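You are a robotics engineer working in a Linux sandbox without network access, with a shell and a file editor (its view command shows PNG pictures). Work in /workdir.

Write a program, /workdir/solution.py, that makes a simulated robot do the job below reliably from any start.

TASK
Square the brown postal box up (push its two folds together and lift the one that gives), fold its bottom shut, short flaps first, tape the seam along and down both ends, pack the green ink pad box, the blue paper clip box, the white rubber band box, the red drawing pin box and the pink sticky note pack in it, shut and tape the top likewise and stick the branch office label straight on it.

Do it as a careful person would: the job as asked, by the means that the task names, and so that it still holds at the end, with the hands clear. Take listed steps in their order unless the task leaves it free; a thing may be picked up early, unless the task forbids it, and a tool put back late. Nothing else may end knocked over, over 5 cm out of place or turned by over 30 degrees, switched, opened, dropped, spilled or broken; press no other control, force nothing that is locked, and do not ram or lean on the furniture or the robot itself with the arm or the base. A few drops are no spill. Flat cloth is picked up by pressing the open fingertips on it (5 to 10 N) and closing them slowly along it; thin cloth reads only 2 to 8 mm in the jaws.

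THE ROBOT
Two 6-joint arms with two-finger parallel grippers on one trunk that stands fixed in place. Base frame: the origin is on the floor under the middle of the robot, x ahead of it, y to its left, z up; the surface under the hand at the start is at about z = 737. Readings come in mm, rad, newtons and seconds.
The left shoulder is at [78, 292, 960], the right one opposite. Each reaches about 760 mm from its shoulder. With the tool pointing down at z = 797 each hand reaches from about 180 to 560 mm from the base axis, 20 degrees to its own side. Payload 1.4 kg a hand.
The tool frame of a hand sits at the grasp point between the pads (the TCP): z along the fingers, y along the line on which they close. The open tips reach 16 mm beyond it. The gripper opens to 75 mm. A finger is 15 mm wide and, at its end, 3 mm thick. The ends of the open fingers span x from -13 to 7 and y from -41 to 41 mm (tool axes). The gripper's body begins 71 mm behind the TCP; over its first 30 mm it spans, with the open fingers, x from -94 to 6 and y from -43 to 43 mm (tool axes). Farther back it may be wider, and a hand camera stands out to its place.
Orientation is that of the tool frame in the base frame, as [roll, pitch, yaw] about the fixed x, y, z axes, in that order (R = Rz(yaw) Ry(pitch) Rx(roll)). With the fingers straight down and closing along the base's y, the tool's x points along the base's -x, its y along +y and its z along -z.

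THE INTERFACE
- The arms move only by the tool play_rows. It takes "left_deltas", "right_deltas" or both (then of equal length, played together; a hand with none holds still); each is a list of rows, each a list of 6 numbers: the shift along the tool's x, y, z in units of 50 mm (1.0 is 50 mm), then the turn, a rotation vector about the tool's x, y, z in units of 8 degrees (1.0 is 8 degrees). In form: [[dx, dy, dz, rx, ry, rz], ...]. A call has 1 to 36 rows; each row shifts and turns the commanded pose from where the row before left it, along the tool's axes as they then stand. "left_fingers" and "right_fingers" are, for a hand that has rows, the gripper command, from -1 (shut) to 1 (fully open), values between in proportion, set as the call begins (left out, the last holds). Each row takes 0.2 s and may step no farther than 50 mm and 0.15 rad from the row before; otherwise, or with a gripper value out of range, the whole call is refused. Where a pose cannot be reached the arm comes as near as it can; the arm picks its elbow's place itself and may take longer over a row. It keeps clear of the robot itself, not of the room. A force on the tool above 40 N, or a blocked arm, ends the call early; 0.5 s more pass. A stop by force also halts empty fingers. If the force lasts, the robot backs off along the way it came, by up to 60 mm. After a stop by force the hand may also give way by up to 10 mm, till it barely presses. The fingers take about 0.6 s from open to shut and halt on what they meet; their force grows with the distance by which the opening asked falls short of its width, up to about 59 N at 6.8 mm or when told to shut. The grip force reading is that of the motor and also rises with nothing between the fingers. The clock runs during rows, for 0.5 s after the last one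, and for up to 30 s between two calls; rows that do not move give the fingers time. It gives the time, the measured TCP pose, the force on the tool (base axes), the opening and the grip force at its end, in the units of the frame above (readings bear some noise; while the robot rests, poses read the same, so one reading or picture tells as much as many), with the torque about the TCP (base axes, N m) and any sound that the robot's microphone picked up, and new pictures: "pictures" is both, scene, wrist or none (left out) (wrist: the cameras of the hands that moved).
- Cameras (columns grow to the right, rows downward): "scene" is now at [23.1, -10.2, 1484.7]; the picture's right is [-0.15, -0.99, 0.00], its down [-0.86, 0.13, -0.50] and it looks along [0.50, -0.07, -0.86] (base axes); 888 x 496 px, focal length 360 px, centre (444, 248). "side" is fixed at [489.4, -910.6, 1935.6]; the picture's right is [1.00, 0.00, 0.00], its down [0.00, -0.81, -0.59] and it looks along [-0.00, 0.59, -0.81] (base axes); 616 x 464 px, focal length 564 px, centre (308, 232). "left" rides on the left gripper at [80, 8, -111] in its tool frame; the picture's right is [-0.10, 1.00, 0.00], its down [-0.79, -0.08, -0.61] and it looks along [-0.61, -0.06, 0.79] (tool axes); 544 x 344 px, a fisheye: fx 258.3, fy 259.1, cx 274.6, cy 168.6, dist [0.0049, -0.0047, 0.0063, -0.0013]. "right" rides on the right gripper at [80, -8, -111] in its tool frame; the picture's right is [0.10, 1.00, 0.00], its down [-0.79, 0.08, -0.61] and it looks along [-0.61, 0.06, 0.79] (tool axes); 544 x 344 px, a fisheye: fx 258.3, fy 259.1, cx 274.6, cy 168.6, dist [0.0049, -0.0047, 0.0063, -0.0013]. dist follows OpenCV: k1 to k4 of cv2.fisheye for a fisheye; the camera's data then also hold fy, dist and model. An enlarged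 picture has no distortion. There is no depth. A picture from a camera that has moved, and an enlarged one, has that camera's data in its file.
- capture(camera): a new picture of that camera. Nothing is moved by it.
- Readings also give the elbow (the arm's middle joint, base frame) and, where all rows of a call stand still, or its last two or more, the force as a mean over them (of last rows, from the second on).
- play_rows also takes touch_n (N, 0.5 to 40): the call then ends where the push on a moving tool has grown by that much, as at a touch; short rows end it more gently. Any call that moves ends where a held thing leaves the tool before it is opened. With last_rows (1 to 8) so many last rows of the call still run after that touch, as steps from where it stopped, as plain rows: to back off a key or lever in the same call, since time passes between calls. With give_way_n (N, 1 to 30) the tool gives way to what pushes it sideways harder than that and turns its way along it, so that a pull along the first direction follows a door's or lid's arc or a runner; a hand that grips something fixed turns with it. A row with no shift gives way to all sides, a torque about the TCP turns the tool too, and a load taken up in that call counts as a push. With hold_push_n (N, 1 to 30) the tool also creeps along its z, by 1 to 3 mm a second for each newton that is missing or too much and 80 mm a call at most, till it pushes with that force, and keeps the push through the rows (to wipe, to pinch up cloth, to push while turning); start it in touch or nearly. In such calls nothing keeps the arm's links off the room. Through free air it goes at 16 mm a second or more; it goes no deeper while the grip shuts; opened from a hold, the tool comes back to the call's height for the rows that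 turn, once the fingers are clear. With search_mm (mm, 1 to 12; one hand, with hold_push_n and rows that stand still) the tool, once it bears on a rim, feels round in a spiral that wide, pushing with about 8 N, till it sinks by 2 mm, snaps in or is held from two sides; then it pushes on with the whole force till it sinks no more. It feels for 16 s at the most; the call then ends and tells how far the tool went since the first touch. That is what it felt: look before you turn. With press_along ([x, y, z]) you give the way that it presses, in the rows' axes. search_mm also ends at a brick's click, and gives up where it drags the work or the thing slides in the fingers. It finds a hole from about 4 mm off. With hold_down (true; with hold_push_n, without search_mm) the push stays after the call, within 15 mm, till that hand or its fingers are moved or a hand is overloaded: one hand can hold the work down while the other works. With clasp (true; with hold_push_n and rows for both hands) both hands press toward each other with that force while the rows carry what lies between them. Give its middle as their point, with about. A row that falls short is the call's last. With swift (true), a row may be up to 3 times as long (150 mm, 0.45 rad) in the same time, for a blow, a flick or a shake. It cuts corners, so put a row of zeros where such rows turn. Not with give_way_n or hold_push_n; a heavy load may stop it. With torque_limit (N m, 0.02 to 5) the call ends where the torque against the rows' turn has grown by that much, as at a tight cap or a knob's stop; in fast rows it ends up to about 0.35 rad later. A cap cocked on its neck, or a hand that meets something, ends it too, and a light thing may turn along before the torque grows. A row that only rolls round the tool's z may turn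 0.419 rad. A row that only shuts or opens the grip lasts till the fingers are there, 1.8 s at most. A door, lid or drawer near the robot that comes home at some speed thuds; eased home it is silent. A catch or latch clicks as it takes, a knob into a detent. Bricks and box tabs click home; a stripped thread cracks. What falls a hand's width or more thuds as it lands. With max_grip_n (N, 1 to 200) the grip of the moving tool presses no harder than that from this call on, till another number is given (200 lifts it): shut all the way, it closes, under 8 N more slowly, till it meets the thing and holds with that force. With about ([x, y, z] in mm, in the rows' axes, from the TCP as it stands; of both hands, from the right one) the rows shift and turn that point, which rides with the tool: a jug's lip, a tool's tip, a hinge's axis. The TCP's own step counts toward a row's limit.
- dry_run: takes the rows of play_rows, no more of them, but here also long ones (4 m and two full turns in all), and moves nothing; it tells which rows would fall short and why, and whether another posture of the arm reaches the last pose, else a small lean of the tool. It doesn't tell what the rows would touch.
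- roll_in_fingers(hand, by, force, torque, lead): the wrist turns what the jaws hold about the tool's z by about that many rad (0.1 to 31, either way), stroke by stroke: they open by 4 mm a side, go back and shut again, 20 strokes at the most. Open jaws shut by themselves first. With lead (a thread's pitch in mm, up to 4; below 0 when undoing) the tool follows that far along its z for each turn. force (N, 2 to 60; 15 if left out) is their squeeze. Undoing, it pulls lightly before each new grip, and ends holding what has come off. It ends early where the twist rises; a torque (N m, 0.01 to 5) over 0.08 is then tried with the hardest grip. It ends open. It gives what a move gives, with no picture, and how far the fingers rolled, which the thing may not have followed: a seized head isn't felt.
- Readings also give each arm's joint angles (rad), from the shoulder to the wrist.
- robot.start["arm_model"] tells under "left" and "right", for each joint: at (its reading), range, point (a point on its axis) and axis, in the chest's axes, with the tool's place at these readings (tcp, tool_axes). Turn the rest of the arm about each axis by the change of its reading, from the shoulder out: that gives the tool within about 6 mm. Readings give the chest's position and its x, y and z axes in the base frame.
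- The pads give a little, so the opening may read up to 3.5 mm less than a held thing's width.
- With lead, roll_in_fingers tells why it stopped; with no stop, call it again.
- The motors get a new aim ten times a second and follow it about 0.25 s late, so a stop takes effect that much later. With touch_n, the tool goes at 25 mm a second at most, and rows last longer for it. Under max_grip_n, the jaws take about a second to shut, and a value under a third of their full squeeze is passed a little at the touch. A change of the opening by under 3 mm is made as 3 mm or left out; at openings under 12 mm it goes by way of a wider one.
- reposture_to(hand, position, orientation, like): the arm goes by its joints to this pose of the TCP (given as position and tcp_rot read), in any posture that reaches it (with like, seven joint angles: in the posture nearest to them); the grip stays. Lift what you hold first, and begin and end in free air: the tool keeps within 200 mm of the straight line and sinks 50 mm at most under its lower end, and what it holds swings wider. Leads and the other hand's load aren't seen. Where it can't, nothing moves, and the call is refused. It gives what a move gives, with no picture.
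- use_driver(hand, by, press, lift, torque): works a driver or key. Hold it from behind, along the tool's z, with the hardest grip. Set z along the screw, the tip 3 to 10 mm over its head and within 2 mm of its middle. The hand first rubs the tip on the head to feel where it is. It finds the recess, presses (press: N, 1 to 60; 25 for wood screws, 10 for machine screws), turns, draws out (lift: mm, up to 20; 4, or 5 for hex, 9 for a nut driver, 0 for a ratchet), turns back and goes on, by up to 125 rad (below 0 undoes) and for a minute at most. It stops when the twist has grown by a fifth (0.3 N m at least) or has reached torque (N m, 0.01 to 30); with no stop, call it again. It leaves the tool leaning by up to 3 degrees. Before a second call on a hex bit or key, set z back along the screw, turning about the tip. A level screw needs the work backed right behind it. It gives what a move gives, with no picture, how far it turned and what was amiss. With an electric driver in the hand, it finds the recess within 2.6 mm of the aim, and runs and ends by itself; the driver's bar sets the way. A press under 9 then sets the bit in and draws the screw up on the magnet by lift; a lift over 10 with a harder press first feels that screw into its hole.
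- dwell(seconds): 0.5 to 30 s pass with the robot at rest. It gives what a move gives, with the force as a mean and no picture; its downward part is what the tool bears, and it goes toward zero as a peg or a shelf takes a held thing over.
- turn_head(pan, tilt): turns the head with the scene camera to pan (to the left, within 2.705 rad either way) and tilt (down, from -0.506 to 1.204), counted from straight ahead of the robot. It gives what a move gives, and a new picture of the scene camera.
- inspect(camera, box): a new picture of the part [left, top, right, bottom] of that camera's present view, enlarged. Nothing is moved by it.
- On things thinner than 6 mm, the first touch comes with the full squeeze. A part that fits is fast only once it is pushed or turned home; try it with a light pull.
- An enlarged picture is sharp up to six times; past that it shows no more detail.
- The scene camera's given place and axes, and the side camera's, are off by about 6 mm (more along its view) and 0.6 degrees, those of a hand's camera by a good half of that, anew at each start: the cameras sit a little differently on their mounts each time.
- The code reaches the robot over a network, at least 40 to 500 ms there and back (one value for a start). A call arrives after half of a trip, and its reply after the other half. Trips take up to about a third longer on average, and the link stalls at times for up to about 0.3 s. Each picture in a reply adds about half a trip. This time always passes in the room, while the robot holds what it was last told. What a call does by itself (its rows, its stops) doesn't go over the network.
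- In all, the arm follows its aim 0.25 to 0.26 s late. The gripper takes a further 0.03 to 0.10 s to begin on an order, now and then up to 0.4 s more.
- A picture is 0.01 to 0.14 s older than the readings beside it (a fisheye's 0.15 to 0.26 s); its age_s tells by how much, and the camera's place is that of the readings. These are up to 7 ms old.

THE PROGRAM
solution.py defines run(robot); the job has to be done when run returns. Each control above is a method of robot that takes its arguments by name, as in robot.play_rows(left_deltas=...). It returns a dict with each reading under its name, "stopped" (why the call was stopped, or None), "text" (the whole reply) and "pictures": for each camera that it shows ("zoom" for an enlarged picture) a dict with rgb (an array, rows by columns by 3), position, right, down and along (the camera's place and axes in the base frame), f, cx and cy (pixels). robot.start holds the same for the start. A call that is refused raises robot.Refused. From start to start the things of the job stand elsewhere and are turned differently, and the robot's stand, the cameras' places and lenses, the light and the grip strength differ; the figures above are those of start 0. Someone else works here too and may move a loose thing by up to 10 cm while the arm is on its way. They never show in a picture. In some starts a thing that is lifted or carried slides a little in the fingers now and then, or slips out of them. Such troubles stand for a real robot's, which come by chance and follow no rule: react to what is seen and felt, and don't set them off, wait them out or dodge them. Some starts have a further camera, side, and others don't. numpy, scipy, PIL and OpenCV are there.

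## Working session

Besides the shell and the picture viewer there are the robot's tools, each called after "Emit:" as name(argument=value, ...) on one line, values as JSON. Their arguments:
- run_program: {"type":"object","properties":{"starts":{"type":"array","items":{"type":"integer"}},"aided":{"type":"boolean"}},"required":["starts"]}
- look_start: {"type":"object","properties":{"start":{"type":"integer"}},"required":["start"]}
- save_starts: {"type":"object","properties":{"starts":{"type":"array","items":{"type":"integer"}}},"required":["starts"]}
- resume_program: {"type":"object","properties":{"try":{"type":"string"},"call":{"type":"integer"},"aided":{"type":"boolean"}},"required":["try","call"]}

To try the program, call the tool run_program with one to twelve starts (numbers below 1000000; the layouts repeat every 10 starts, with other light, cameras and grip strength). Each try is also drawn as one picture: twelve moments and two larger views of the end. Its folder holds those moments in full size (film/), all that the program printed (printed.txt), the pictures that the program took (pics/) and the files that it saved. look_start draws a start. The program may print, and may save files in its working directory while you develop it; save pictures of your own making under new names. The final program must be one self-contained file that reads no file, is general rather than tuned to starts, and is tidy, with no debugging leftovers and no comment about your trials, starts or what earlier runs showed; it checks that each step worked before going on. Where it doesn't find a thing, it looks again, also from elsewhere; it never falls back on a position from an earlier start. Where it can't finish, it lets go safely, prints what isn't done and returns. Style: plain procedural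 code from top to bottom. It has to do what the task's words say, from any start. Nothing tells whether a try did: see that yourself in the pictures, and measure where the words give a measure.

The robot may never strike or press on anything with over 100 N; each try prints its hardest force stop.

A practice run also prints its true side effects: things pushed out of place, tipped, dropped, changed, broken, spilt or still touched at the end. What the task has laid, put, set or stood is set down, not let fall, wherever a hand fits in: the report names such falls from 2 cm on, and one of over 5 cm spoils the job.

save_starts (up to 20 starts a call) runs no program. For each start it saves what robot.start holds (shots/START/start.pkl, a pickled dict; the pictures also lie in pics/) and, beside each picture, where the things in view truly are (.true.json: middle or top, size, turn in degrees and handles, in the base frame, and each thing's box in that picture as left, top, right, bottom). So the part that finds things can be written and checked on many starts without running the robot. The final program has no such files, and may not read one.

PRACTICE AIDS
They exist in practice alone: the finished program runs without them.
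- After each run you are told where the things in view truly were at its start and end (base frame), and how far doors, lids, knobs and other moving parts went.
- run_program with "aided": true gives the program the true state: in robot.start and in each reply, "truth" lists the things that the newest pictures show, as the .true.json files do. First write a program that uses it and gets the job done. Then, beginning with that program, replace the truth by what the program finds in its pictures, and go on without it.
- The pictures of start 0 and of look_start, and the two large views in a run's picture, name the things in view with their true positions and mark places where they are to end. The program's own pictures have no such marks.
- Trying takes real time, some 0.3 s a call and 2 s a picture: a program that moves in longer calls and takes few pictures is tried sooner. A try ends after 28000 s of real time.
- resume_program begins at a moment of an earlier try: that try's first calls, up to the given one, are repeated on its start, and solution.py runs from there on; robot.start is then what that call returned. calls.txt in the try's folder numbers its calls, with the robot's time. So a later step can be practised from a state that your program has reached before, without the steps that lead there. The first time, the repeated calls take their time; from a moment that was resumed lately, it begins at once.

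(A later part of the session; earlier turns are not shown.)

```bash
cd /workdir && cat src/60_square.py
```

```text
# ---------------------------------------------------------------- squaring the box up

def approach(plan_for, leeway=RIGID):
    """Take the hands to where a plan for the box begins, following the box if it has been moved meanwhile."""
    expected = np.inf
    for _ in range(4):
        look_at_box(leeway)
        paths, confirmed = feasible(plan_for()).paths, norm(S.box.place - expected) < 6
        views, expected = look_from(starts(paths)), S.box.place
        stays = fit_box(views + [close_up("scene", S.solids["box"][0].centre, 240)], RIGID) and norm(S.box.place - expected) < 14
        if stays or confirmed:
            note_box(place=expected)
            return paths
    raise Failed("the postal box does not stay in its place")


def fold_tool(hand, lean, tilt):
    """Fingers leaning away from the robot and tilted toward the box, so that one corner of their tips leads."""
    return turn(Y, -lean) @ turn(X, SIDE[hand] * tilt) @ pointing(0, 90, SIDE[hand] * 15)


def shearing(hand, lean, rest, angle, shift):
    """A hand's aim on its fold, in the lying box's frame, with the walls taken from their rest to this angle and the box shifted."""
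    along, onward = sin(angle) * Z - cos(angle) * Y, cos(angle) * Z + sin(angle) * Y
    force = onward * np.interp(angle, (rest, rest + 18, 112, 135), (0, 4.2, 4.2, 8))
    force -= along * np.interp(angle, (12, 35, 50, 80, 98, 112), (S.squeeze, 14, 11, 8, 11, 13))
    force *= np.clip((angle - rest + 5) / min(angle, 50), 0.35, 1)
    if hand == "left":
        lift = np.clip((angle - 65) / 15, 0, 1)  # the fingertip would stick if it slid on the table
        point, tilt, force = vec(0, 110, 9 * lift), np.interp(angle, (35, 80), (21, 30)), -force * Y - 2 * (1 - lift) * Z
    else:
        point, tilt = -110 * Y + 150 * along, np.interp(angle, (10, 90), (17, 42))
    return Aim(point + vec(-20, 0, 3.5) + shift, fold_tool(hand, lean, tilt), force, vec(7, SIDE[hand] * 3.5, 16), 0)


def plan_squaring(box):
    """The box is first nudged away from the tape gun; once its walls stand, it slides into the middle of its space."""
    rest = max(box.angles[0], 2)
    angles = [rest, rest + 8, rest + 18, *np.linspace(max(35, rest + 20), 80, 4), 98, 112, 122, 131]
    nudge = np.clip(50 - room_round(spot_on(box.place, vec(20, -110 - 150 * cos(rest), 20)[None]), ("box",)), 0, 15) * Y

    def leaning(hand, lean, slide):
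        aims = [shearing(hand, lean, rest, angle, slide if angle > 90 else nudge) for angle in angles if hand == "right" or angle < 100]
        hover = shifted(aims[0], vec(0, 5, 40)) if hand == "left" else shifted(aims[0], vec(0, -11, 40) - nudge)._replace(R=fold_tool(hand, lean, 6))
        plan = rate(paths_on(box.place, {hand: [hover] + aims}), ("box", "table", GUN.name))
        grazing = rate(plan.paths, ("box", "table")).ease + 6  # a finger may graze the heavy gun
        elbow = joints_for(hand, plan.paths[hand][1:5])[0][:, 2].min()  # a stretched arm misjudges its force
        return plan._replace(ease=min(plan.ease, grazing, (elbow - 70) / 3))

    def slid(slide):
        return both(lambda hand: easiest((leaning(hand, lean, slide) for lean in (15, 22, 28, 34, 40)), enough=4))
    return easiest(map(slid, (vec(0, -75, 0), vec(0, -100, 0), vec(-20, -120, 0))), enough=4)


def span():
    """How far apart the two hands' working points truly are."""
    return norm(feel("left").p - feel("right").p)


def feel_table(hovers):
    """Touch the table under hovering hands. Returns by how much each hand finds it higher than it was seen."""
    floors = {hand: shifted(aim, (S.table + 7 * abs(aim.R[2, 1]) - aim.p[2]) * Z) for hand, aim in hovers.items()}
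    move({hand: [shifted(aim, 16 * Z)] for hand, aim in floors.items()}, mm=12)
    settle(*floors)
    move({hand: [aim, pushing(aim, -4 * Z)] for hand, aim in floors.items()}, mm=6, rest=2)
    rise = {hand: feel(hand).p[2] - floors[hand].p[2] if hand in floors else 0 for hand in HANDS}
    print("   rise", np.array(list(rise.values())))  # DEV
    if abs(min(rise.values())) > 7:
        move({hand: [aim] for hand, aim in hovers.items()})
        raise Failed("the table is not where it was seen")
    return {hand: min(rise[hand], min(rise.values()) + 2) for hand in HANDS}  # any higher, a fingertip has met something else


def bear_on_folds(paths):
    """Set the left fingertip at its fold, and push the box against it with the right one. Tells whether that stayed on the card's edge."""
    hover, left, right = paths["right"][0], paths["left"][1], paths["right"][1]
    move({"left": [shifted(left, 2 * Z), pushing(left, -3 * Z)], "right": [shifted(hover, (right.p - hover.p - 2) * Z)]}, mm=8)
    settle("right")
    move({"right": [shifted(right, -2 * Z), shifted(right, NIL)]}, mm=4)
    settle("right", within=0.6)
    before = feel("right").p - right.p  # DEV
    move({hand: [pushing(aims[1], aims[1].force * vec(share, share, 1)) for share in (0.1, 0.2, 0.35)] for hand, aims in paths.items()})
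    print("   offset span %.1f" % span(), before, feel("right").p - right.p, feel("left").p - left.p)  # DEV
    return abs(span() - norm(left.p - right.p)) < 10


def folds_give(paths):
    """Push the folds together and lift the right one. The walls rise only if the fingertip bears right in its crease."""
    note_box(angles=35 * WALLS)
    move(part(paths, 1, 5), mm=8)
    diagonal = feel("right").p - feel("left").p
    height, wall = diagonal[2], np.hypot(norm(diagonal[:2]) - 220, diagonal[2])
    print("   height %.1f span %.1f" % (height, wall), feel("right").p - S.arm["right"].aim.p, feel("right").force)  # DEV
    if height > 55 and abs(wall - 148) < height**2 / 1000 + 1:
        return True
    move({hand: aims[3:1:-1] for hand, aims in paths.items()}, mm=12)
    return False


def walls_stand(paths):
    """Raise the walls upright. If the right fingertip leaves its crease, it cannot hold the box alone, so they are lowered again."""
    for first, end in ((5, 8), (8, 9)):
        move(part(paths, first, end), mm=14)
        trace(f"up{end}")  # DEV
        if feel("right").p[2] < paths["right"][end - 1].p[2] - 12:
            move({hand: aims[end - 2:1:-1] for hand, aims in paths.items()}, mm=12)
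            return False
    return True


def fold_past_square(paths):
    """The card springs back, so the walls are taken well past square before they are let go."""
    left, right = paths["left"][-1], paths["right"]
    note_box(place=S.box.place + np.r_[(left.p - paths["left"][1].p)[:2], 0, 0], angles=90 * WALLS)
    move({"left": [shifted(left, turn(Z, S.box.place[3]) @ vec(0, y, z)) for y, z in ((10, 5), (70, 55), (130, 95))]}, rest=0)
    trace("alone")  # DEV
    move({"right": right[9:]}, mm=7, rest=2)
    trace("over")  # DEV
    easing = zip(right[:6:-1], (3, 0, 3, 15, 40), (6, 4, 2, 0, 0))
    move({"right": [pushing(shifted(aim, rise * Z), -press * Z) for aim, rise, press in easing]}, mm=12)


def stands_open():
    """See how far the walls of the lying box have stayed up, if they may have been raised at all."""
    if S.box.angles[0] > 6:
        note_box(angles=60 * WALLS)
        look_at_box(58 * WALLS)
    return S.box.angles[0] > 65


def square_up():
    offset = -0.5  # of the right fingertip over the crease
    for _ in range(7):
        if stands_open():
            return
        bring_box(S.box.place[3], plan_squaring, enough=1)
        paths = approach(lambda: plan_squaring(S.box), min(S.box.angles[0] - 2, 5) * WALLS)
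        rise = feel_table(starts(paths) if S.box.angles[0] < 6 else {"left": paths["left"][0]})
        S.table += (rise["left"] + rise["right"]) / 2
        rise["right"] += offset
        paths = {hand: [aim._replace(p=aim.p + rise[hand] * Z) for aim in aims] for hand, aims in paths.items()}
        borne = bear_on_folds(paths)
        if borne and folds_give(paths) and walls_stand(paths):
            fold_past_square(paths)
        else:
            move({hand: [shifted(aims[1], NIL), aims[0]] for hand, aims in paths.items()}, mm=12)
            offset, S.squeeze = (offset + 1.2, min(S.squeeze + 1.5, 23)) if borne else (offset - 1.5, S.squeeze)
    raise Failed("the flat box did not open")
```

```bash
cd /workdir && cat exp.py && cut -c1-220 runs/149_start168/out.txt | head -150
```

```text
from dev import *
def setup(steps):
    D.patience=2
    return steps[:2]
== 0 survey call 0 t 0.0
   box [485 -19 -21   2   0   0   0   0] moved [ 32 -14 -21] q 0.23  14    true [ 0.1 -0.1  1.1] yaw-0.2 w=2
== 1 square_up call 14 t 46.2
   box [485 -18 -21   2   0   0   0   0] moved [0 1 0] q 0.22  16    true [ 0.6 -0.5  1.1] yaw-0.2 w=2
   box [484 -19 -21   2   0   0   0   0] moved [ 0 -1  0] q 0.21  18    true [0.9 0.2 1.1] yaw+0.2 w=2
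   rise [0.1 1. ]
32 STOPPED stopped in row 4 (left hand): the force on the tool passed its limit at 40 N (the readings are from after the stop); the commanded pose is now the measured one
Trouble with squaring the box up: stopped in row 4 (left hand): the force on the tool passed its limit at 40 N (the readings are from after the stop); the commanded pose is now the measured one.
32   in square_up bear_on_folds move play
33 trouble [ -0.5 -18.9   1.1] yaw+3.5 w=2 | 
   box [478 -35 -17   2   0   0   0   0] moved [ -7 -17   4] q 0.23  37    true [ 0.1 -0.6  0.5] yaw-0.1 w=2
   ease 5
   box [477 -35 -17   2   0   0   0   0] moved [0 0 0] q 0.22  39    true [ 0.7 -0.9  0.5] yaw+0.2 w=2
   rise [-1.   0.4]
   offset span 367.7 [-0.9 -0.9  0.3] [0.6 9.1 3.1] [-0.5  6.9 -0.6]
   height 94.0 span 150.9 [3.3 9.9 5.4] [ 2.5 10.6 -2.1]
56 up8 [ 8.9 17.   2.8] yaw-0.8 w=82 | l[-1  4 -7]F[-2 -5  2] r[3 8 4]F[ 1  3 -6] 
58 up9 [14.  -1.8  1.2] yaw-3.4 w=58 | l[ 30  70 -10]F[ -1 -18 -10] r[ -9 -18 -19]F[ 2  6 -9] 
   box [492 -27 -12  25   0   0   0   0] moved [14  9  5] q 0.24  62    true [-0.1 -0.   1.1] yaw-0.1 w=24
   box [491 -26 -13  25   0   0   0   0] moved [0 0 0] q 0.20  64    true [ 0.2 -0.4  1.1] yaw-0.0 w=24
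   rise [-0.8  0. ]
   offset span 363.7 [-1.5 -1.2 -0.1] [-2.4  3.2 -1.8] [-2.5  5.4 -0.2]
   height 104.1 span 134.7 [-5.2 15.9 -3.8] [-0.   0.8  2.4]
   box [494 -19 -14  33   0   0   0   0] moved [ 3  8 -2] q 0.22  83    true [-0.5 -1.3  1.5] yaw-0.0 w=32
   box [493 -20 -14  33   0   0   0   0] moved [-2 -1  0] q 0.24  85    true [ 0.9 -0.4  1.5] yaw-0.3 w=32
   rise [-0.  0.]
   offset span 363.5 [-1.8 -1.5 -2.2] [-6.1 -0.8 -3.8] [-3.5  7.4 -0.6]
   height 119.4 span 149.1 [-5.7  5.1 -2.7] [ 1.4  3.  -0.7]
102 up8 [0.5 1.7 3.7] yaw-0.2 w=82 | l[-4  4 -7]F[-2 -5  2] r[-4 11  3]F[ 2  3 -6] 
104 up9 [  5.  -18.5   2. ] yaw-0.5 w=72 | l[14 56 -9]F[  1 -17 -11] r[-4 -4 -3]F[  2   5 -13] 
106 alone [ 6.9 98.6  1.6] yaw-5.1 w=32 | r[-24 -15 -38]F[ 1  2 -4] 
108 over [  8.4 103.9   1.6] yaw-5.7 w=11 | r[-53 -51 -77]F[ 1  2 -2] 
   box [510   7 -20  12   0   0   0   0] moved [34 99 -6] q 0.24  111    true [ 0.  -0.7  1.6] yaw-0.1 w=11
   box [510   7 -20  12   0   0   0   0] moved [ 0 -1  0] q 0.21  113    true [-0.6 -0.1  1.6] yaw+0.1 w=11
   box [438   6 -18   4   0   0   0   0] moved [10  4  2] q 0.25  116    true [-0.1 -0.5  1.7] yaw-0.1 w=3
   box [438   6 -19   4   0   0   0   0] moved [0 1 0] q 0.23  118    true [ 0.5 -1.   1.7] yaw+0.1 w=3
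   rise [-0.1  1.3]
   offset span 367.6 [-1.5 -0.8 -0.6] [-1.2  7.2  0. ] [-1.6  4.8 -1.1]
   height 111.9 span 151.9 [ 8.9 22.4 20.6] [ 3.9 10.2 -7.4]
135 up8 [ 1.4 -4.1  5.7] yaw-0.2 TILT2 w=84 | l[-2 -1 -3]F[-2 -4  1] r[1 6 3]F[ 1  3 -6] 
137 up9 [  2.6 -22.5   2.1] yaw+0.4 w=74 | l[ 14  52 -10]F[ -2 -16  -9] r[ 0 -6 -3]F[  1   4 -11] 
139 alone [ 2.3 87.2  1.5] yaw-2.0 w=26 | r[-24 -18 -32]F[ 1  4 -6] 
141 over [ 2.5 88.8  1.5] yaw-2.2 w=12 | r[-65 -57 -77]F[ 0  2 -3] 
   box [446  18 -20  13   0   0   0   0] moved [31 84 -2] q 0.26  144    true [-0.7 -0.7  1. ] yaw-0.1 w=12
   box [444  19 -20  13   0   0   0   0] moved [-2  1  0] q 0.24  146    true [ 1.3 -1.1  0.8] yaw-0.1 w=12
   box [459  -7 -21   4   0   0   0   0] moved [ 1 10 -1] q 0.25  149    true [ 0.4 -1.8  0.7] yaw-0.0 w=4
   box [459  -8 -21   4   0   0   0   0] moved [0 0 0] q 0.24  151    true [ 0.7 -1.5  0.7] yaw+0.0 w=4
   rise [-0.6  0.6]
   offset span 367.3 [ 2.9 -1.2  1.8] [5.8 8.3 4.5] [ 1.1  7.1 -1.1]
   height 116.1 span 152.2 [15.9 27.2 25.1] [ 3.7  8.8 -7.4]
168 up8 [-1.8 -6.8  4.7] yaw+0.4 TILT2 w=86 | l[-9 -5 -3]F[-2 -3  2] r[2 6 4]F[ 1  3 -6] 
170 up9 [  0.5 -21.1   1.7] yaw-0.4 w=72 | l[ 18  53 -10]F[ -1 -16  -9] r[-2 -8 -5]F[  2   5 -12] 
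172 alone [-0.3 91.8  1. ] yaw-3.6 w=28 | r[-26 -18 -33]F[ 2  4 -6] 
174 over [-0.  93.6  0.7] yaw-3.8 w=11 | r[-69 -55 -79]F[ 1  2 -2] 
   box [465   8 -25  11   0   0   0   0] moved [34 88 -4] q 0.25  177    true [-0.4 -0.9  0.5] yaw-0.1 w=11
   ease 4
   ease 4
   box [464   8 -25  11   0   0   0   0] moved [-1  0  0] q 0.23  179    true [ 0.8 -0.4  0.5] yaw+0.0 w=11
   rise [-0.7  0. ]
   offset span 371.0 [-1.1 -1.4 -1.1] [ 0.7  4.  -0.5] [ 2.   6.2 -0.9]
   height 107.7 span 151.6 [11.2 17.7 17.2] [ 3.6  7.2 -4.5]
196 up8 [ 3.4 -4.1  5. ] yaw+4.6 TILT2 w=84 | l[-6 -1 -4]F[-2 -4  2] r[2 5 3]F[ 1  3 -6] 
198 up9 [  4.9 -20.4   1.4] yaw+4.5 w=73 | l[ 19  51 -10]F[ -2 -14  -7] r[ 1 -8 -3]F[  1   5 -12] 
200 alone [ 1.6 82.6  0.8] yaw+0.8 w=50 lb=3 | r[-23 -22 -32]F[ 1  5 -7] 
202 over [-21.3 142.7   1.1] yaw-2.7 w=9 | r[-86 -68 -90]F[ 1  3 -3] 
   box [413   8 -25  74   0   0   0   0] moved [-21  69   0] q 0.02  205    true [ -9.2 179.9   0.8] yaw+1.8 w=24
   box [495  95 -24  29   0   0   0   0] moved [ 61 155   1] q 0.11  207    true [ -9.3 179.9   0.7] yaw+1.8 w=24
   box [501 108 -23  25   0   0   0   0] moved [ 67 168   2] q 0.29  209    true [ 0.5 -0.7  1.1] yaw+0.0 w=24
   ease -12
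Trouble with squaring the box up: the arms have no room or reach for the next move.
209   in square_up bring_box place_for feasible
210 trouble [ 0.5 -0.6  1.1] yaw+0.0 w=24 | 
   box [501 109 -23  25   0   0   0   0] moved [0 1 0] q 0.30  214    true [ 1.2 -1.7  1.1] yaw-0.2 w=24
   ease -12
Trouble with squaring the box up: the arms have no room or reach for the next move.
214   in square_up bring_box place_for feasible
215 trouble [ 1.1 -1.7  1.1] yaw-0.1 w=24 | 
ENOUGH Error
```

```bash
cd /workdir && cat src/00_basics.py src/10_arm.py src/20_motion.py
```

```text
"""Squares up a flat postal box, shuts and tapes its bottom, packs it, shuts and tapes its top and labels it.

Lengths are in mm, angles in degrees and forces in N. Places are in the base frame unless told otherwise.
"""
import contextlib
import itertools
import re
from collections import namedtuple
from types import SimpleNamespace

import cv2
import numpy as np
from scipy.spatial.transform import Rotation

S = SimpleNamespace()  # all that is known about the robot and the room during a run


def trace(name): pass  # DEV
def troubled(): pass  # DEV
class Failed(Exception):
    """A step of the job did not work."""


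class Strayed(Failed):
    """An arm has left its path without meeting anything."""


# ---------------------------------------------------------------- geometry

X, Y, Z = np.eye(3)
NIL = np.zeros(3)


def vec(*values):
    return np.array(values, float)


def cos(angle):
    return np.cos(np.radians(angle))


def sin(angle):
    return np.sin(np.radians(angle))


def atan2(y, x):
    return np.degrees(np.arctan2(y, x))


def wrap(angle, period=360):
    return (angle + period / 2) % period - period / 2


def dot(a, b):
    return np.einsum("...i,...i", a, b)


def norm(v):
    return np.sqrt(dot(v, v))


def unit(v):
    return v / (norm(v)[..., None] + 1e-12)


def level(azimuth):
    """The horizontal unit vector with this azimuth."""
    return np.stack([cos(azimuth), sin(azimuth), np.zeros(np.shape(azimuth))], -1)


def azimuth(v):
    return atan2(v[..., 1], v[..., 0])


def turn(axis, angle=1.0):
    """The rotation by angle about a unit axis, or by a rotation vector alone."""
    return Rotation.from_rotvec(np.radians(axis * angle)).as_matrix()


def turn_vector(R):
    return np.degrees(Rotation.from_matrix(R).as_rotvec())


def axes(z, x):
    """The frame with this z axis whose x axis is as near to x as it can be."""
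    z = unit(z)
    x = unit(x - z * (x @ z))
    return np.stack([x, np.cross(z, x), z], -1)


def pointing(heading, dip, roll=0):
    """A tool's axes with the fingers along a heading and dip; the camera is underneath, or rolled toward the left."""
    return turn(Z, heading) @ turn(Y, 90 + dip) @ turn(Z, roll)
# ---------------------------------------------------------------- the arms

HANDS = ("left", "right")
SIDE = {"left": -1, "right": 1}
SHOULDER = {"left": vec(60, 300, 960), "right": vec(60, -300, 960)}
UPPER_ARM, FOREARM, WRIST_LINK, ELBOW_BEND = 264, 252.2, 74, 13.76
WRIST_TO_TCP = vec(44, 0, 166.3)
JOINT_MIN, JOINT_MAX = vec(-148, -88, 24, -88, 10, -118), vec(173, 118, 172, 88, 170, 118)
SOFTNESS = np.degrees(1 / vec(80, 80, 80, 10, 10, 10))  # lag of each motor, degrees per N m
FRICTION = vec(0.3, 1.0, 0.82, 0.5, 0.68, 0.54)  # lag of each motor while it moves
FLEX = vec(0.04, 0.05, 0.03, 0.4, 0.7, 0.7)  # give between motor and link, degrees per N m
PLAY = vec(0.16, 0.08, 0.02, 0.09, 0.08, 0.09)  # by how much a link trails its motor
SLACK = vec(0, 0, 0, 0.12, 0.03, 0.03)  # by how much the least weight shifts a link
# The errors that differ from run to run, by rows: joint offsets, the camera's seat and the arm's foot (shift, turn).
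NO_ERROR = np.zeros((3, 6))
USUAL_ERROR = np.array([[0] * 6, [0] * 6, [0, 0, 0, 0.15, -0.7, 0]])
ERROR_SPREAD = np.array([[0.6, 0.4, 0.7, 2.5, 2.5, 3.5], [3.5, 3.5, 3.5, 0.3, 0.3, 0.3], [5, 4, 3, 0.25, 0.3, 0.1]])
TIP = vec(0, 0, 16)

# The tool point `at` is to be at p, with the tool's axes R, and to push with `force`; the fingers go to `gap` on the way.
Aim = namedtuple("Aim", "p R force at gap", defaults=(NIL, TIP, None))


def shifted(aim, by):
    """The aim moved by a vector, without its push."""
    return aim._replace(p=aim.p + by, force=NIL)


def over(aim, height=60):
    return shifted(aim, height * Z)


def pushing(aim, force):
    return aim._replace(force=force)


def opened(aim, gap):
    return aim._replace(gap=gap)


def footing(hand, error):
    """Where the arm's first joint is and how it is turned; with its own errors unless others are given."""
    foot = (S.arm[hand].error if error is None else error)[2]
    return SHOULDER[hand] + foot[:3], turn(foot[3:])


def posture(hand, q, error=None):
    """Forward kinematics: the TCP, the tool's axes, and each joint's pivot and axis."""
    side, (foot, tilt) = SIDE[hand], footing(hand, error)
    out, across, up = level(side * q[..., 0]) @ tilt.T, level(side * q[..., 0] + 90) @ tilt.T, tilt @ Z
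    pitch = np.cumsum(q[..., 1:4], -1) - vec(0, ELBOW_BEND, 0)
    links = [sin(pitch[..., i, None]) * out + cos(pitch[..., i, None]) * up for i in range(3)]
    shoulder = foot + 20 * out
    elbow = shoulder + UPPER_ARM * links[0]
    wrist = elbow + FOREARM * links[1]
    knuckle = wrist + WRIST_LINK * links[2]
    hinge = np.cross(across, links[2])
    swing, roll = side * (q[..., 4, None] - 90), side * q[..., 5, None]
    z = cos(swing) * links[2] - sin(swing) * across
    x = cos(roll) * hinge + sin(roll) * np.cross(z, hinge)
    R = np.stack([x, np.cross(z, x), z], -1)
    pivots = np.stack([shoulder - 20 * out, shoulder, elbow, wrist, knuckle, knuckle], -2)
    joint_axes = np.stack([side * up + 0 * z, across, across, across, side * hinge, side * z], -2)
    return SimpleNamespace(p=knuckle + R @ WRIST_TO_TCP, R=R, pivots=pivots, axes=joint_axes)


def joints_at(hand, tcp, R, error=None):
    """Inverse kinematics: the joint angles for poses of the tool, and how far each is within the arm's range."""
    side, (foot, tilt) = SIDE[hand], footing(hand, error)
    knuckle = (tcp - R @ WRIST_TO_TCP - foot) @ tilt
    heading = azimuth(knuckle)
    out, across = level(heading), level(heading + 90)
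    x, z = R[..., 0] @ tilt, R[..., 2] @ tilt
    link = unit(z - across * dot(z, across)[..., None])
    span = knuckle - WRIST_LINK * link - 20 * out
    bend = np.degrees(np.arccos(np.clip((dot(span, span) - UPPER_ARM**2 - FOREARM**2) / (2 * UPPER_ARM * FOREARM), -1, 1)))
    q2 = 90 - atan2(span[..., 2], dot(span, out)) - atan2(FOREARM * sin(bend), UPPER_ARM + FOREARM * cos(bend))
    q3 = bend + ELBOW_BEND
    q4 = wrap(90 - q2 - q3 - atan2(link[..., 2], dot(link, out)))
    hinge = np.cross(across, link)
    swing = atan2(-dot(z, across), dot(z, link))
    roll = atan2(dot(np.cross(hinge, x), z), dot(hinge, x))
    q = np.stack([side * heading, q2, q3, q4, 90 + side * swing, side * roll], -1)
    return q, np.minimum(np.minimum(q - JOINT_MIN, JOINT_MAX - q).min(-1), (505 - norm(span)) / 2)


def joints_for(hand, aims, error=None):
    return joints_at(hand, np.array([aim.p - aim.R @ aim.at for aim in aims]), np.array([aim.R for aim in aims]), error)


def torques(arm, point, force):
    """What a force at a point does to each joint, in N m."""
    return dot(arm.axes, np.cross(point[..., None, :] - arm.pivots, force[..., None, :])) / 1000


def weight_torques(arm):
    """What the arm's own weight does to each joint."""
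    pivots = np.moveaxis(arm.pivots, -2, 0)
    parts = [((pivots[i] + pivots[i + 1]) / 2, weight, i) for i, weight in ((1, 12), (2, 9), (3, 4.5), (4, 4))]
    parts.append((arm.p + arm.R @ vec(-32, 0, -90), 6, 5))
    return sum(torques(arm, point, -weight * Z) * (np.arange(6) <= last) for point, weight, last in parts)


def sag(hand, q, heading, effort):
    """By how much the links stand beyond their motors, which last moved along heading and exert effort on the work."""
    torque = weight_torques(posture(hand, q)) - effort
    return FLEX * torque + SLACK * np.tanh(torque / 0.05) - PLAY * np.clip(heading, -1, 1)


def load_torques(hand, arm):
    load = S.arm[hand].load
    return torques(arm, arm.p + arm.R @ load.centre, load.weight * Z) if load else np.zeros(6)
# ---------------------------------------------------------------- moving and feeling

# What a hand carries and by which grip: its weight and, in the tool's frame, its centre and the balls that cover it.
Load = namedtuple("Load", "thing grip weight centre balls")
NOTHING = Load(None, None, 0, NIL, np.zeros((0, 4)))


def read_pose(hand):
    return vec(*S.reply[hand + "_position"]), Rotation.from_euler("xyz", S.reply[hand + "_tcp_rot"]).as_matrix()


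def read_joints(hand):
    return joints_for(hand, [Aim(*read_pose(hand), at=NIL)], NO_ERROR)[0][0]


def gap(hand):
    return S.reply[hand + "_finger_gap"]


def true_joints(hand, effort=0):
    arm, q = S.arm[hand], read_joints(hand)
    return q + arm.error[0] + sag(hand, q, arm.heading, effort + load_torques(hand, posture(hand, q)))


def take_over(hand):
    """Carry on from where the arm stands, whatever it was meant to do."""
    arm = S.arm[hand]
    arm.q = true_joints(hand)
    now = posture(hand, arm.q)
    arm.aim = Aim(now.p, now.R, at=NIL)


def start_afresh(hand, stopped=False):
    """Make the pose that an arm has got to its commanded pose; a stop has done so by itself."""
    S.arm[hand].sent = Aim(*read_pose(hand), at=NIL)
    if not stopped:
        with contextlib.suppress(S.robot.Refused):
            S.reply = S.robot.reposture_to(hand=hand, position=S.reply[hand + "_position"], orientation=S.reply[hand + "_tcp_rot"])
    take_over(hand)


def feel(hand, at=None):
    """Where the tool truly is and with what force it pushes, from the lag of its motors."""
    arm = S.arm[hand]
    at = arm.aim.at if at is None else at
    now = posture(hand, true_joints(hand))
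    lag = joints_for(hand, [arm.sent], NO_ERROR)[0][0] - read_joints(hand)
    lag -= 0.8 * FRICTION * arm.heading.clip(-1, 1) + SOFTNESS * load_torques(hand, now)
    levers = torques(now, now.p + now.R @ at, np.eye(3)).T
    rows = np.vstack([levers * (SOFTNESS / FRICTION)[:, None], np.eye(3) / 20])
    force = np.linalg.lstsq(rows, np.r_[lag / FRICTION, NIL], rcond=None)[0]
    now = posture(hand, true_joints(hand, levers @ force))
    return Aim(now.p + now.R @ at, now.R, force, at)


def astray(*hands):
    """How far the hands are from their aims at the most."""
    return max(norm(feel(hand).p - S.arm[hand].aim.p) for hand in hands)


def gone_slack(hand):
    """Whether the motors bear next to nothing although they have been told to push."""
    borne = norm(vec(*S.reply[hand + "_force"]))
    return borne < 5 and min(norm(S.arm[hand].aim.force), norm(feel(hand).force)) > borne + 9


def blend(a, b, count):
    """Even steps from the aim a to the aim b."""
    swing = turn_vector(a.R.T @ b.R)
    return [Aim(a.p + (b.p - a.p) * s, a.R @ turn(swing, s), a.force + (b.force - a.force) * s, a.at + (b.at - a.at) * s, b.gap)
            for s in np.arange(1, count + 1) / count]


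def step_count(a, b, mm, deg):
    shift = norm(b.p - a.p - a.R @ (b.at - a.at))
    return int(np.ceil(max(shift / mm, norm(turn_vector(a.R.T @ b.R)) / deg, norm(b.force - a.force) / 4, 1e-6)))


def commands(hand, aims):
    """The poses to ask for so that the soft arm truly follows the aims and pushes as they say."""
    arm = S.arm[hand]
    q = joints_for(hand, aims)[0]
    headings = []
    for step in np.diff(q, axis=0, prepend=[arm.q]):
        arm.heading = arm.heading + (np.sign(step) - arm.heading) * np.minimum(1, abs(step) / 0.4)
        headings.append(arm.heading)
    arm.q, arm.aim = q[-1], aims[-1]
    poses = posture(hand, q)
    effort = torques(poses, np.array([a.p for a in aims]), np.array([a.force for a in aims])) + load_torques(hand, poses)
    q = q - arm.error[0] - sag(hand, q, headings, effort) + FRICTION * headings + SOFTNESS * effort
    poses = posture(hand, np.clip(q, JOINT_MIN + 1.5, JOINT_MAX - 1.5), NO_ERROR)
    return [Aim(p, R, at=NIL) for p, R in zip(poses.p, poses.R)]


def play(paths, **options):
    """Send one aim a row for each hand in paths; the fingers are set as the first row begins."""
    rows, sources = {hand: [] for hand in paths}, []
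    for index, goals in enumerate(zip(*[commands(hand, aims) for hand, aims in paths.items()])):
        count = max(step_count(S.arm[hand].sent, goal, 49, 8.4) for hand, goal in zip(paths, goals))
        sources += [index] * count
        for hand, goal in zip(paths, goals):
            for pose in blend(S.arm[hand].sent, goal, count):
                last, S.arm[hand].sent = S.arm[hand].sent, pose
                rows[hand].append(np.r_[(pose.p - last.p) @ last.R / 50, turn_vector(last.R.T @ pose.R) / 8].tolist())
    opening = any((aims[-1].gap or 0) > S.arm[hand].gap for hand, aims in paths.items())
    for hand, aims in paths.items():
        if aims[-1].gap is not None:
            S.arm[hand].gap = aims[-1].gap
            options[hand + "_fingers"] = float(aims[-1].gap / 37.5 - 1)
    for first in range(0, len(sources), 36):
        S.reply = S.robot.play_rows(**{hand + "_deltas": rows[hand][first:first + 36] for hand in rows}, **options)
        S.heard += str(S.reply.get("heard") or "")
        stopped, text, meant = S.reply["stopped"], S.reply["text"], {hand: S.arm[hand].aim for hand in HANDS}
        lost = [hand for hand in HANDS if stopped or hand + " hand out of reach" in text or gone_slack(hand)]
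        for hand in lost:
            start_afresh(hand, stopped and hand in paths)
        slip = re.search(r"row (\d+) \((\w+) hand\): the held thing left", stopped or "")
        if slip and not S.arm[slip[2]].load:  # a flap has merely come loose between the jaws
            whole = {hand: paths.get(hand, [meant[hand]] * (sources[-1] + 1)) for hand in HANDS}
            return play(part(whole, sources[min(first + int(slip[1]), len(sources)) - 1]), **options)
        if opening and not stopped and "short by 0.0 mm" in text and len(sources) <= 36:  # the wrist was under strain
            return play({hand: paths.get(hand, [meant[hand]])[-1:] for hand in HANDS}, **options)
        if lost:
            raise Failed(stopped) if stopped else Strayed("an arm did not follow its aim")


def move(paths, mm=25, deg=6, rest=1, **options):
    """Go straight through lists of aims, one for each hand; the hands pass their n-th aims together."""
    last, calls = {hand: S.arm[hand].aim for hand in paths}, []
    for index in range(max(map(len, paths.values()))):
        goals = {hand: aims[min(index, len(aims) - 1)] for hand, aims in paths.items()}
        count = max(step_count(last[hand], goals[hand], mm, deg) for hand in paths)
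        if not calls or any(goals[hand].gap != last[hand].gap for hand in paths):
            calls.append({hand: [] for hand in paths})
        for hand in paths:
            calls[-1][hand] += blend(last[hand], goals[hand], count)
        last = goals
    for call in calls:
        play({hand: aims + aims[-1:] * rest for hand, aims in call.items()}, **options)


def fingers(hand, opening, rows=3, **options):
    play({hand: [opened(S.arm[hand].aim, opening)] * rows}, **options)


def settle(*hands, within=1.2):
    """Nudge joints that friction has left short, till the free tools are where they are meant to be."""
    for _ in range(3):
        astray = []
        for hand in hands:
            arm, q = S.arm[hand], true_joints(hand)
            if norm(posture(hand, q).p - posture(hand, arm.q).p) > within:
                short = arm.q - q
                lead = np.sign(short) * np.maximum(np.sign(short) * (arm.heading + short / FRICTION), 0.7)
                arm.heading = np.where(abs(short) > 0.07, np.clip(lead, -2.5, 2.5), arm.heading)
                astray.append(hand)
        if not astray:
            return
        play({hand: [S.arm[hand].aim] * 2 for hand in astray})
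```

```bash
cd /workdir && cat src/30_plan.py; cat t_sq.py; grep -h "up9" runs/14[5-9]*/out.txt runs/13[89]*/out.txt runs/14[0-4]*/out.txt 2>/dev/null | cut -c1-140 | tail -40
```

```text
# ---------------------------------------------------------------- keeping clear of things

Solid = namedtuple("Solid", "centre R half")
# Balls (x, y, z, radius) that cover the gripper's body and camera, and one finger from its pad outward.
HAND_BALLS = np.array([(x, y, -86, 27) for x in (-16, -72) for y in (-21, 21)]
                      + [(-44, 0, -122, 34), (10, 0, -126, 15), (38, 0, -126, 15), (64, 0, -126, 15), (89, 0, -123, 24)], float)
FINGER_BALLS = np.array([(3, 2, 12, 4.5), (-9, 2, 12, 4.5), (-2, 4, -8, 9), (-22, 4, -8, 8), (-4, 6, -32, 11), (-24, 6, -32, 11),
                         (-44, 5, -32, 9), (-6, 8, -58, 13), (-36, 8, -58, 13), (-68, 6, -58, 11)])


def cover(hand, q, gaps=None, load=None):
    """Balls that cover the arm, from its foot out to its load: their centres for each row of q, and their radii."""
    poses, load = posture(hand, q), load or S.arm[hand].load
    line = poses.pivots - 190 * Z * (np.arange(6) == 0)[:, None]
    centres, radii = [], []
    for joint, (count, radius) in enumerate(((3, 52), (4, 48), (5, 40), (2, 36))):
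        along = np.arange(1, count + 1)[:, None] / count
        centres.append(line[:, joint, None] * (1 - along) + line[:, joint + 1, None] * along)
        radii += [radius] * count
    half_gaps = np.array([S.arm[hand].gap if gap is None else gap for gap in gaps or [None]])[:, None, None] / 2
    for balls, side in [(HAND_BALLS, 0), (FINGER_BALLS, 1), (FINGER_BALLS * vec(1, -1, 1, 1), -1)] + ([(load.balls, 0)] if load else []):
        centres.append(poses.p[:, None] + (balls[:, :3] + side * half_gaps * Y) @ poses.R.transpose(0, 2, 1))
        radii += list(balls[:, 3])
    return np.concatenate(centres, 1), np.array(radii)


def distance(solid, points):
    beyond = abs((points - solid.centre) @ solid.R) - solid.half
    return norm(np.maximum(beyond, 0)) + np.minimum(np.maximum(np.maximum(beyond[..., 0], beyond[..., 1]), beyond[..., 2]), 0)


def room_round(points, ignored, radii=0):
    """The least room between balls and the things in the room."""
    centre, R, half = map(np.array, zip(*[solid for name in S.solids if name not in ignored for solid in S.solids[name]]))
    gaps = distance(Solid(centre[:, None], R, half[:, None]), points.reshape(-1, 3)).min(0)
    return (gaps.reshape(points.shape[:-1]) - radii).min(-1)


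def between(a, a_radii, b, b_radii):
    """The room between two sets of balls, row by row."""
    squares = dot(a, a)[:, :, None] + dot(b, b)[:, None] - 2 * a @ b.transpose(0, 2, 1)
    return (np.sqrt(abs(squares)) - a_radii[:, None] - b_radii).min((1, 2))


def clearance(covers, touching=(), moving=HANDS):
    """The least room around the moving arms for each row of their covers."""
    padded = [(centres, radii + np.where(radii > 35, 20, 7.5)) for centres, radii in covers.values()]  # most round the arms' links
    room = [between(*padded[0], *padded[1])] if len(covers) == 2 else []
    for hand in covers.keys() & moving:
        centres, radii = covers[hand]
        room.append(between(centres[:, :10], radii[:10], centres[:, 14:], radii[14:]))
        room.append(norm((centres[:, 13] - SHOULDER[hand])[:, :2]) - 70)  # right over the shoulder, the arm would swing round
        centres, radii = centres[:, 4:], radii[4:]
        room.append(room_round(centres, touching, radii))
        room.append((centres[..., 2] - radii).min(1) - S.table + 12 * ("table" in touching))
    return np.min(np.broadcast_arrays(*room), 0)


def room_beside(solid, paths):
    """The least room between a solid and an empty hand and its arm on their path."""
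    (hand, aims), = paths.items()
    centres, radii = cover(hand, joints_for(hand, aims)[0], [aim.gap for aim in aims], NOTHING)
    return (distance(solid, centres) - radii)[:, 4:].min()


# Lists of aims by hand, and how easily the arms follow them: the least of their spare range (degrees) and room (mm).
Plan = namedtuple("Plan", "ease paths choice", defaults=(None,))


def rate(paths, touching=(), choice=None, load=None):
    """The plan for these paths; load is what the right hand will carry by then."""
    covers, spare = {}, np.inf
    for hand, aims in paths.items():
        q, margin = joints_for(hand, aims)
        if margin.min() < -15:
            return Plan(margin.min(), paths, choice)
        asked = q + SOFTNESS * torques(posture(hand, q), np.array([aim.p for aim in aims]), np.array([aim.force for aim in aims]))
        spare = min(spare, margin.min(), (asked - JOINT_MIN).min() + 4, (JOINT_MAX - asked).min() + 4)
        if abs(asked - q).max() > 5:  # the robot refuses a pose that lies in its own body, even if the arm never gets there
            centres, radii = cover(hand, asked, load=NOTHING)
            spare = min(spare, (distance(S.solids["robot"][0], centres) - radii)[:, 4:].min())
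        covers[hand] = cover(hand, q, [aim.gap for aim in aims], load if hand == "right" else None)
    return Plan(min(spare, clearance(covers, touching).min()), paths, choice)


def easiest(plans, enough=10):
    """The first of the plans that is easy enough, else the easiest one."""
    best = Plan(-np.inf, {})
    for plan in plans:
        best = plan if plan.ease > best.ease else best
        if best.ease >= enough:
            break
    return best


def both(plan_for):
    """One plan out of those for either hand."""
    left, right = map(plan_for, HANDS)
    return Plan(min(left.ease, right.ease), {**left.paths, **right.paths}, right.choice)


def feasible(plan):
    print("   ease", repr(plan.ease) if hasattr(plan.ease, "why") else "%.0f" % plan.ease) if plan.ease < 5 else None  # DEV
    if plan.ease < -4:
        raise Failed("the arms have no room or reach for the next move")
    return plan


def part(paths, first, end=None):
    return {hand: aims[first:end] for hand, aims in paths.items()}


def starts(paths):
    return {hand: aims[0] for hand, aims in paths.items()}


def by_preference(*ranges):
    """All combinations of the values, those with early values first."""
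    picks = sorted(itertools.product(*[range(len(values)) for values in ranges]), key=lambda pick: sum(i * i for i in pick))
    return [tuple(values[i] for values, i in zip(ranges, pick)) for pick in picks]


PACE = vec(4.5, 5, 6, 7, 7, 8)  # how far each joint goes in one row of a free move


def free_way(goals, pace, berth):
    """The hands' aims, row by row, on their way through free air to their goals, round whatever is in the way."""
    start = np.array([S.arm[hand].q for hand in HANDS])
    end = np.array([joints_for(hand, [goals[hand]])[0][0] if hand in goals else S.arm[hand].q for hand in HANDS])
    moving = np.array([[hand in goals] for hand in HANDS])

    def rows_of(stops):
        legs = [np.linspace(a, b, int(np.ceil((abs(b - a) / PACE).max() / pace)) + 1)[1:] for a, b in zip(stops, stops[1:])]
        return np.concatenate([[stops[0]]] + legs)

    def shortfall(rows):
        rows = np.insert(rows, np.arange(1, len(rows)), (rows[1:] + rows[:-1]) / 2, 0)
        room = clearance({hand: cover(hand, rows[:, i], [goals.get(hand, S.arm[hand].aim).gap]) for i, hand in enumerate(HANDS)}, moving=goals)
        ramp = 2.0 * np.arange(len(rows)) - 2
        return (np.minimum(berth, np.minimum(room[0] + ramp, room[-1] + ramp[::-1])) - room).max()

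    random, routes = S.random, [[start, end]]
    for spread in np.linspace(3, 35, 500):
        shares = np.sort(random.uniform(-0.2, 1.2, (2, 2, 1)), 0).clip(0, 1)[:random.integers(1, 3)]
        detours = start + (end - start) * shares + moving * spread * (random.normal(size=(len(shares), 2, 6)) * 0.6 - vec(0, 0.7, 0.3, 0, 0, 0))
        routes.append([start, *np.where(moving, np.clip(detours, JOINT_MIN + 8, JOINT_MAX - 8), start), end])
    best, least = None, np.inf
    for rows in sorted(map(rows_of, routes), key=len):
        value = shortfall(rows)
        if value < least:
            best, least = rows, value
        if value <= 0:
            break
    if least > 15:
        raise Failed("there is no free way for the arms")
    poses = {hand: posture(hand, best[1:-1, HANDS.index(hand)]) for hand in goals}
    return {hand: [Aim(p, R, at=NIL) for p, R in zip(poses[hand].p, poses[hand].R)] + [goals[hand]] for hand in goals}


def travel(goals, rest=1, pace=1.0, **options):
    """Take the hands through free air to their goals."""
    for berth in (22, 45, 70):
        with contextlib.suppress(Strayed):
            play({hand: aims + aims[-1:] * rest for hand, aims in free_way(goals, pace, berth).items()}, **options)
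            print("   astray", astray(*goals).round()) if astray(*goals) > 16 else None  # DEV
            if astray(*goals) < 35:
                return
            for hand in goals:
                start_afresh(hand)
    raise Failed("the arms did not get through")
import glob,re,numpy as np
rows=[]
for f in sorted(glob.glob('runs/1[0-9][0-9]_*/out.txt')+glob.glob('runs/09[0-9]_*/out.txt')):
    t=open(f).read()
    for m in re.finditer(r'rise \[(.*?)\]\n   offset span (\S+) \[(.*?)\] \[(.*?)\] \[(.*?)\]\n(?:   height (\S+) span (\S+))?(?:[^\n]*\n   box .*?moved \[(.*?)\])?',t):
        v=lambda s:np.array(s.split(),float)
        rows.append((f.split('/')[1],v(m[1]),v(m[3]),v(m[4]),v(m[5]),m[6],m[7],m[8]))
print(len(rows))
ok=[r for r in rows if r[5] and float(r[5])>55 and abs(float(r[6])-148)<float(r[5])**2/1000+1]
for name,g in (('rise l',lambda r:r[1][0]),('rise r',lambda r:r[1][-1]),('pre r z',lambda r:r[2][2]),('bear r z',lambda r:r[3][2]),('bear l z',lambda r:r[4][2]),('bear l y',lambda r:r[4][1])): print(name,np.percentile([g(r) for r in ok],[0,5,50,95,100]).round(1))
for r in rows:
    if not any(r is o for o in ok) or r[0][-1]=='8': print(*r)
55 up9 [  3.6 -37.    1. ] yaw+0.3 w=83 | l[ 5 38 -8]F[  0 -13  -8] r[4 2 4]F[ -2   0 -10] 
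37 up9 [  5.2 -69.4   5.4] yaw+1.8 TILT3 w=97 | l[-5 11 -3]F[ 0 -6 -2] r[4 6 7]F[ -1   0 -10] 
35 up9 [  1.3 -68.5   0.7] yaw+3.5 w=98 | l[-2  9  0]F[ 2 -6 -5] r[-14  10   5]F[  1   1 -12] 
58 up9 [14.  -1.8  1.2] yaw-3.4 w=58 | l[ 30  70 -10]F[ -1 -18 -10] r[ -9 -18 -19]F[ 2  6 -9] 
104 up9 [  5.  -18.5   2. ] yaw-0.5 w=72 | l[14 56 -9]F[  1 -17 -11] r[-4 -4 -3]F[  2   5 -13] 
137 up9 [  2.6 -22.5   2.1] yaw+0.4 w=74 | l[ 14  52 -10]F[ -2 -16  -9] r[ 0 -6 -3]F[  1   4 -11] 
170 up9 [  0.5 -21.1   1.7] yaw-0.4 w=72 | l[ 18  53 -10]F[ -1 -16  -9] r[-2 -8 -5]F[  2   5 -12] 
198 up9 [  4.9 -20.4   1.4] yaw+4.5 w=73 | l[ 19  51 -10]F[ -2 -14  -7] r[ 1 -8 -3]F[  1   5 -12] 
76 up9 [  7.7 -64.7   3.1] yaw+5.1 TILT2 w=97 | l[-5 12 -5]F[ 0 -5 -1] r[2 4 7]F[ -1   1 -12] 
142 up9 [  9.2 -70.7   5.4] yaw-2.9 TILT2 w=95 | l[-7  8 -7]F[ 3 -5 -2] r[-1  5  7]F[ -2   1 -12] 
65 up9 [  5.4 -66.2   4.7] yaw+0.7 w=95 | l[-8 11 -7]F[ 1 -5 -1] r[2 5 5]F[ -1   1 -12] 
44 up9 [  5.9 -66.4   5.7] yaw+1.3 TILT2 w=96 | l[-5 11 -6]F[ 1 -6 -2] r[3 7 7]F[ -1   1 -12] 
```

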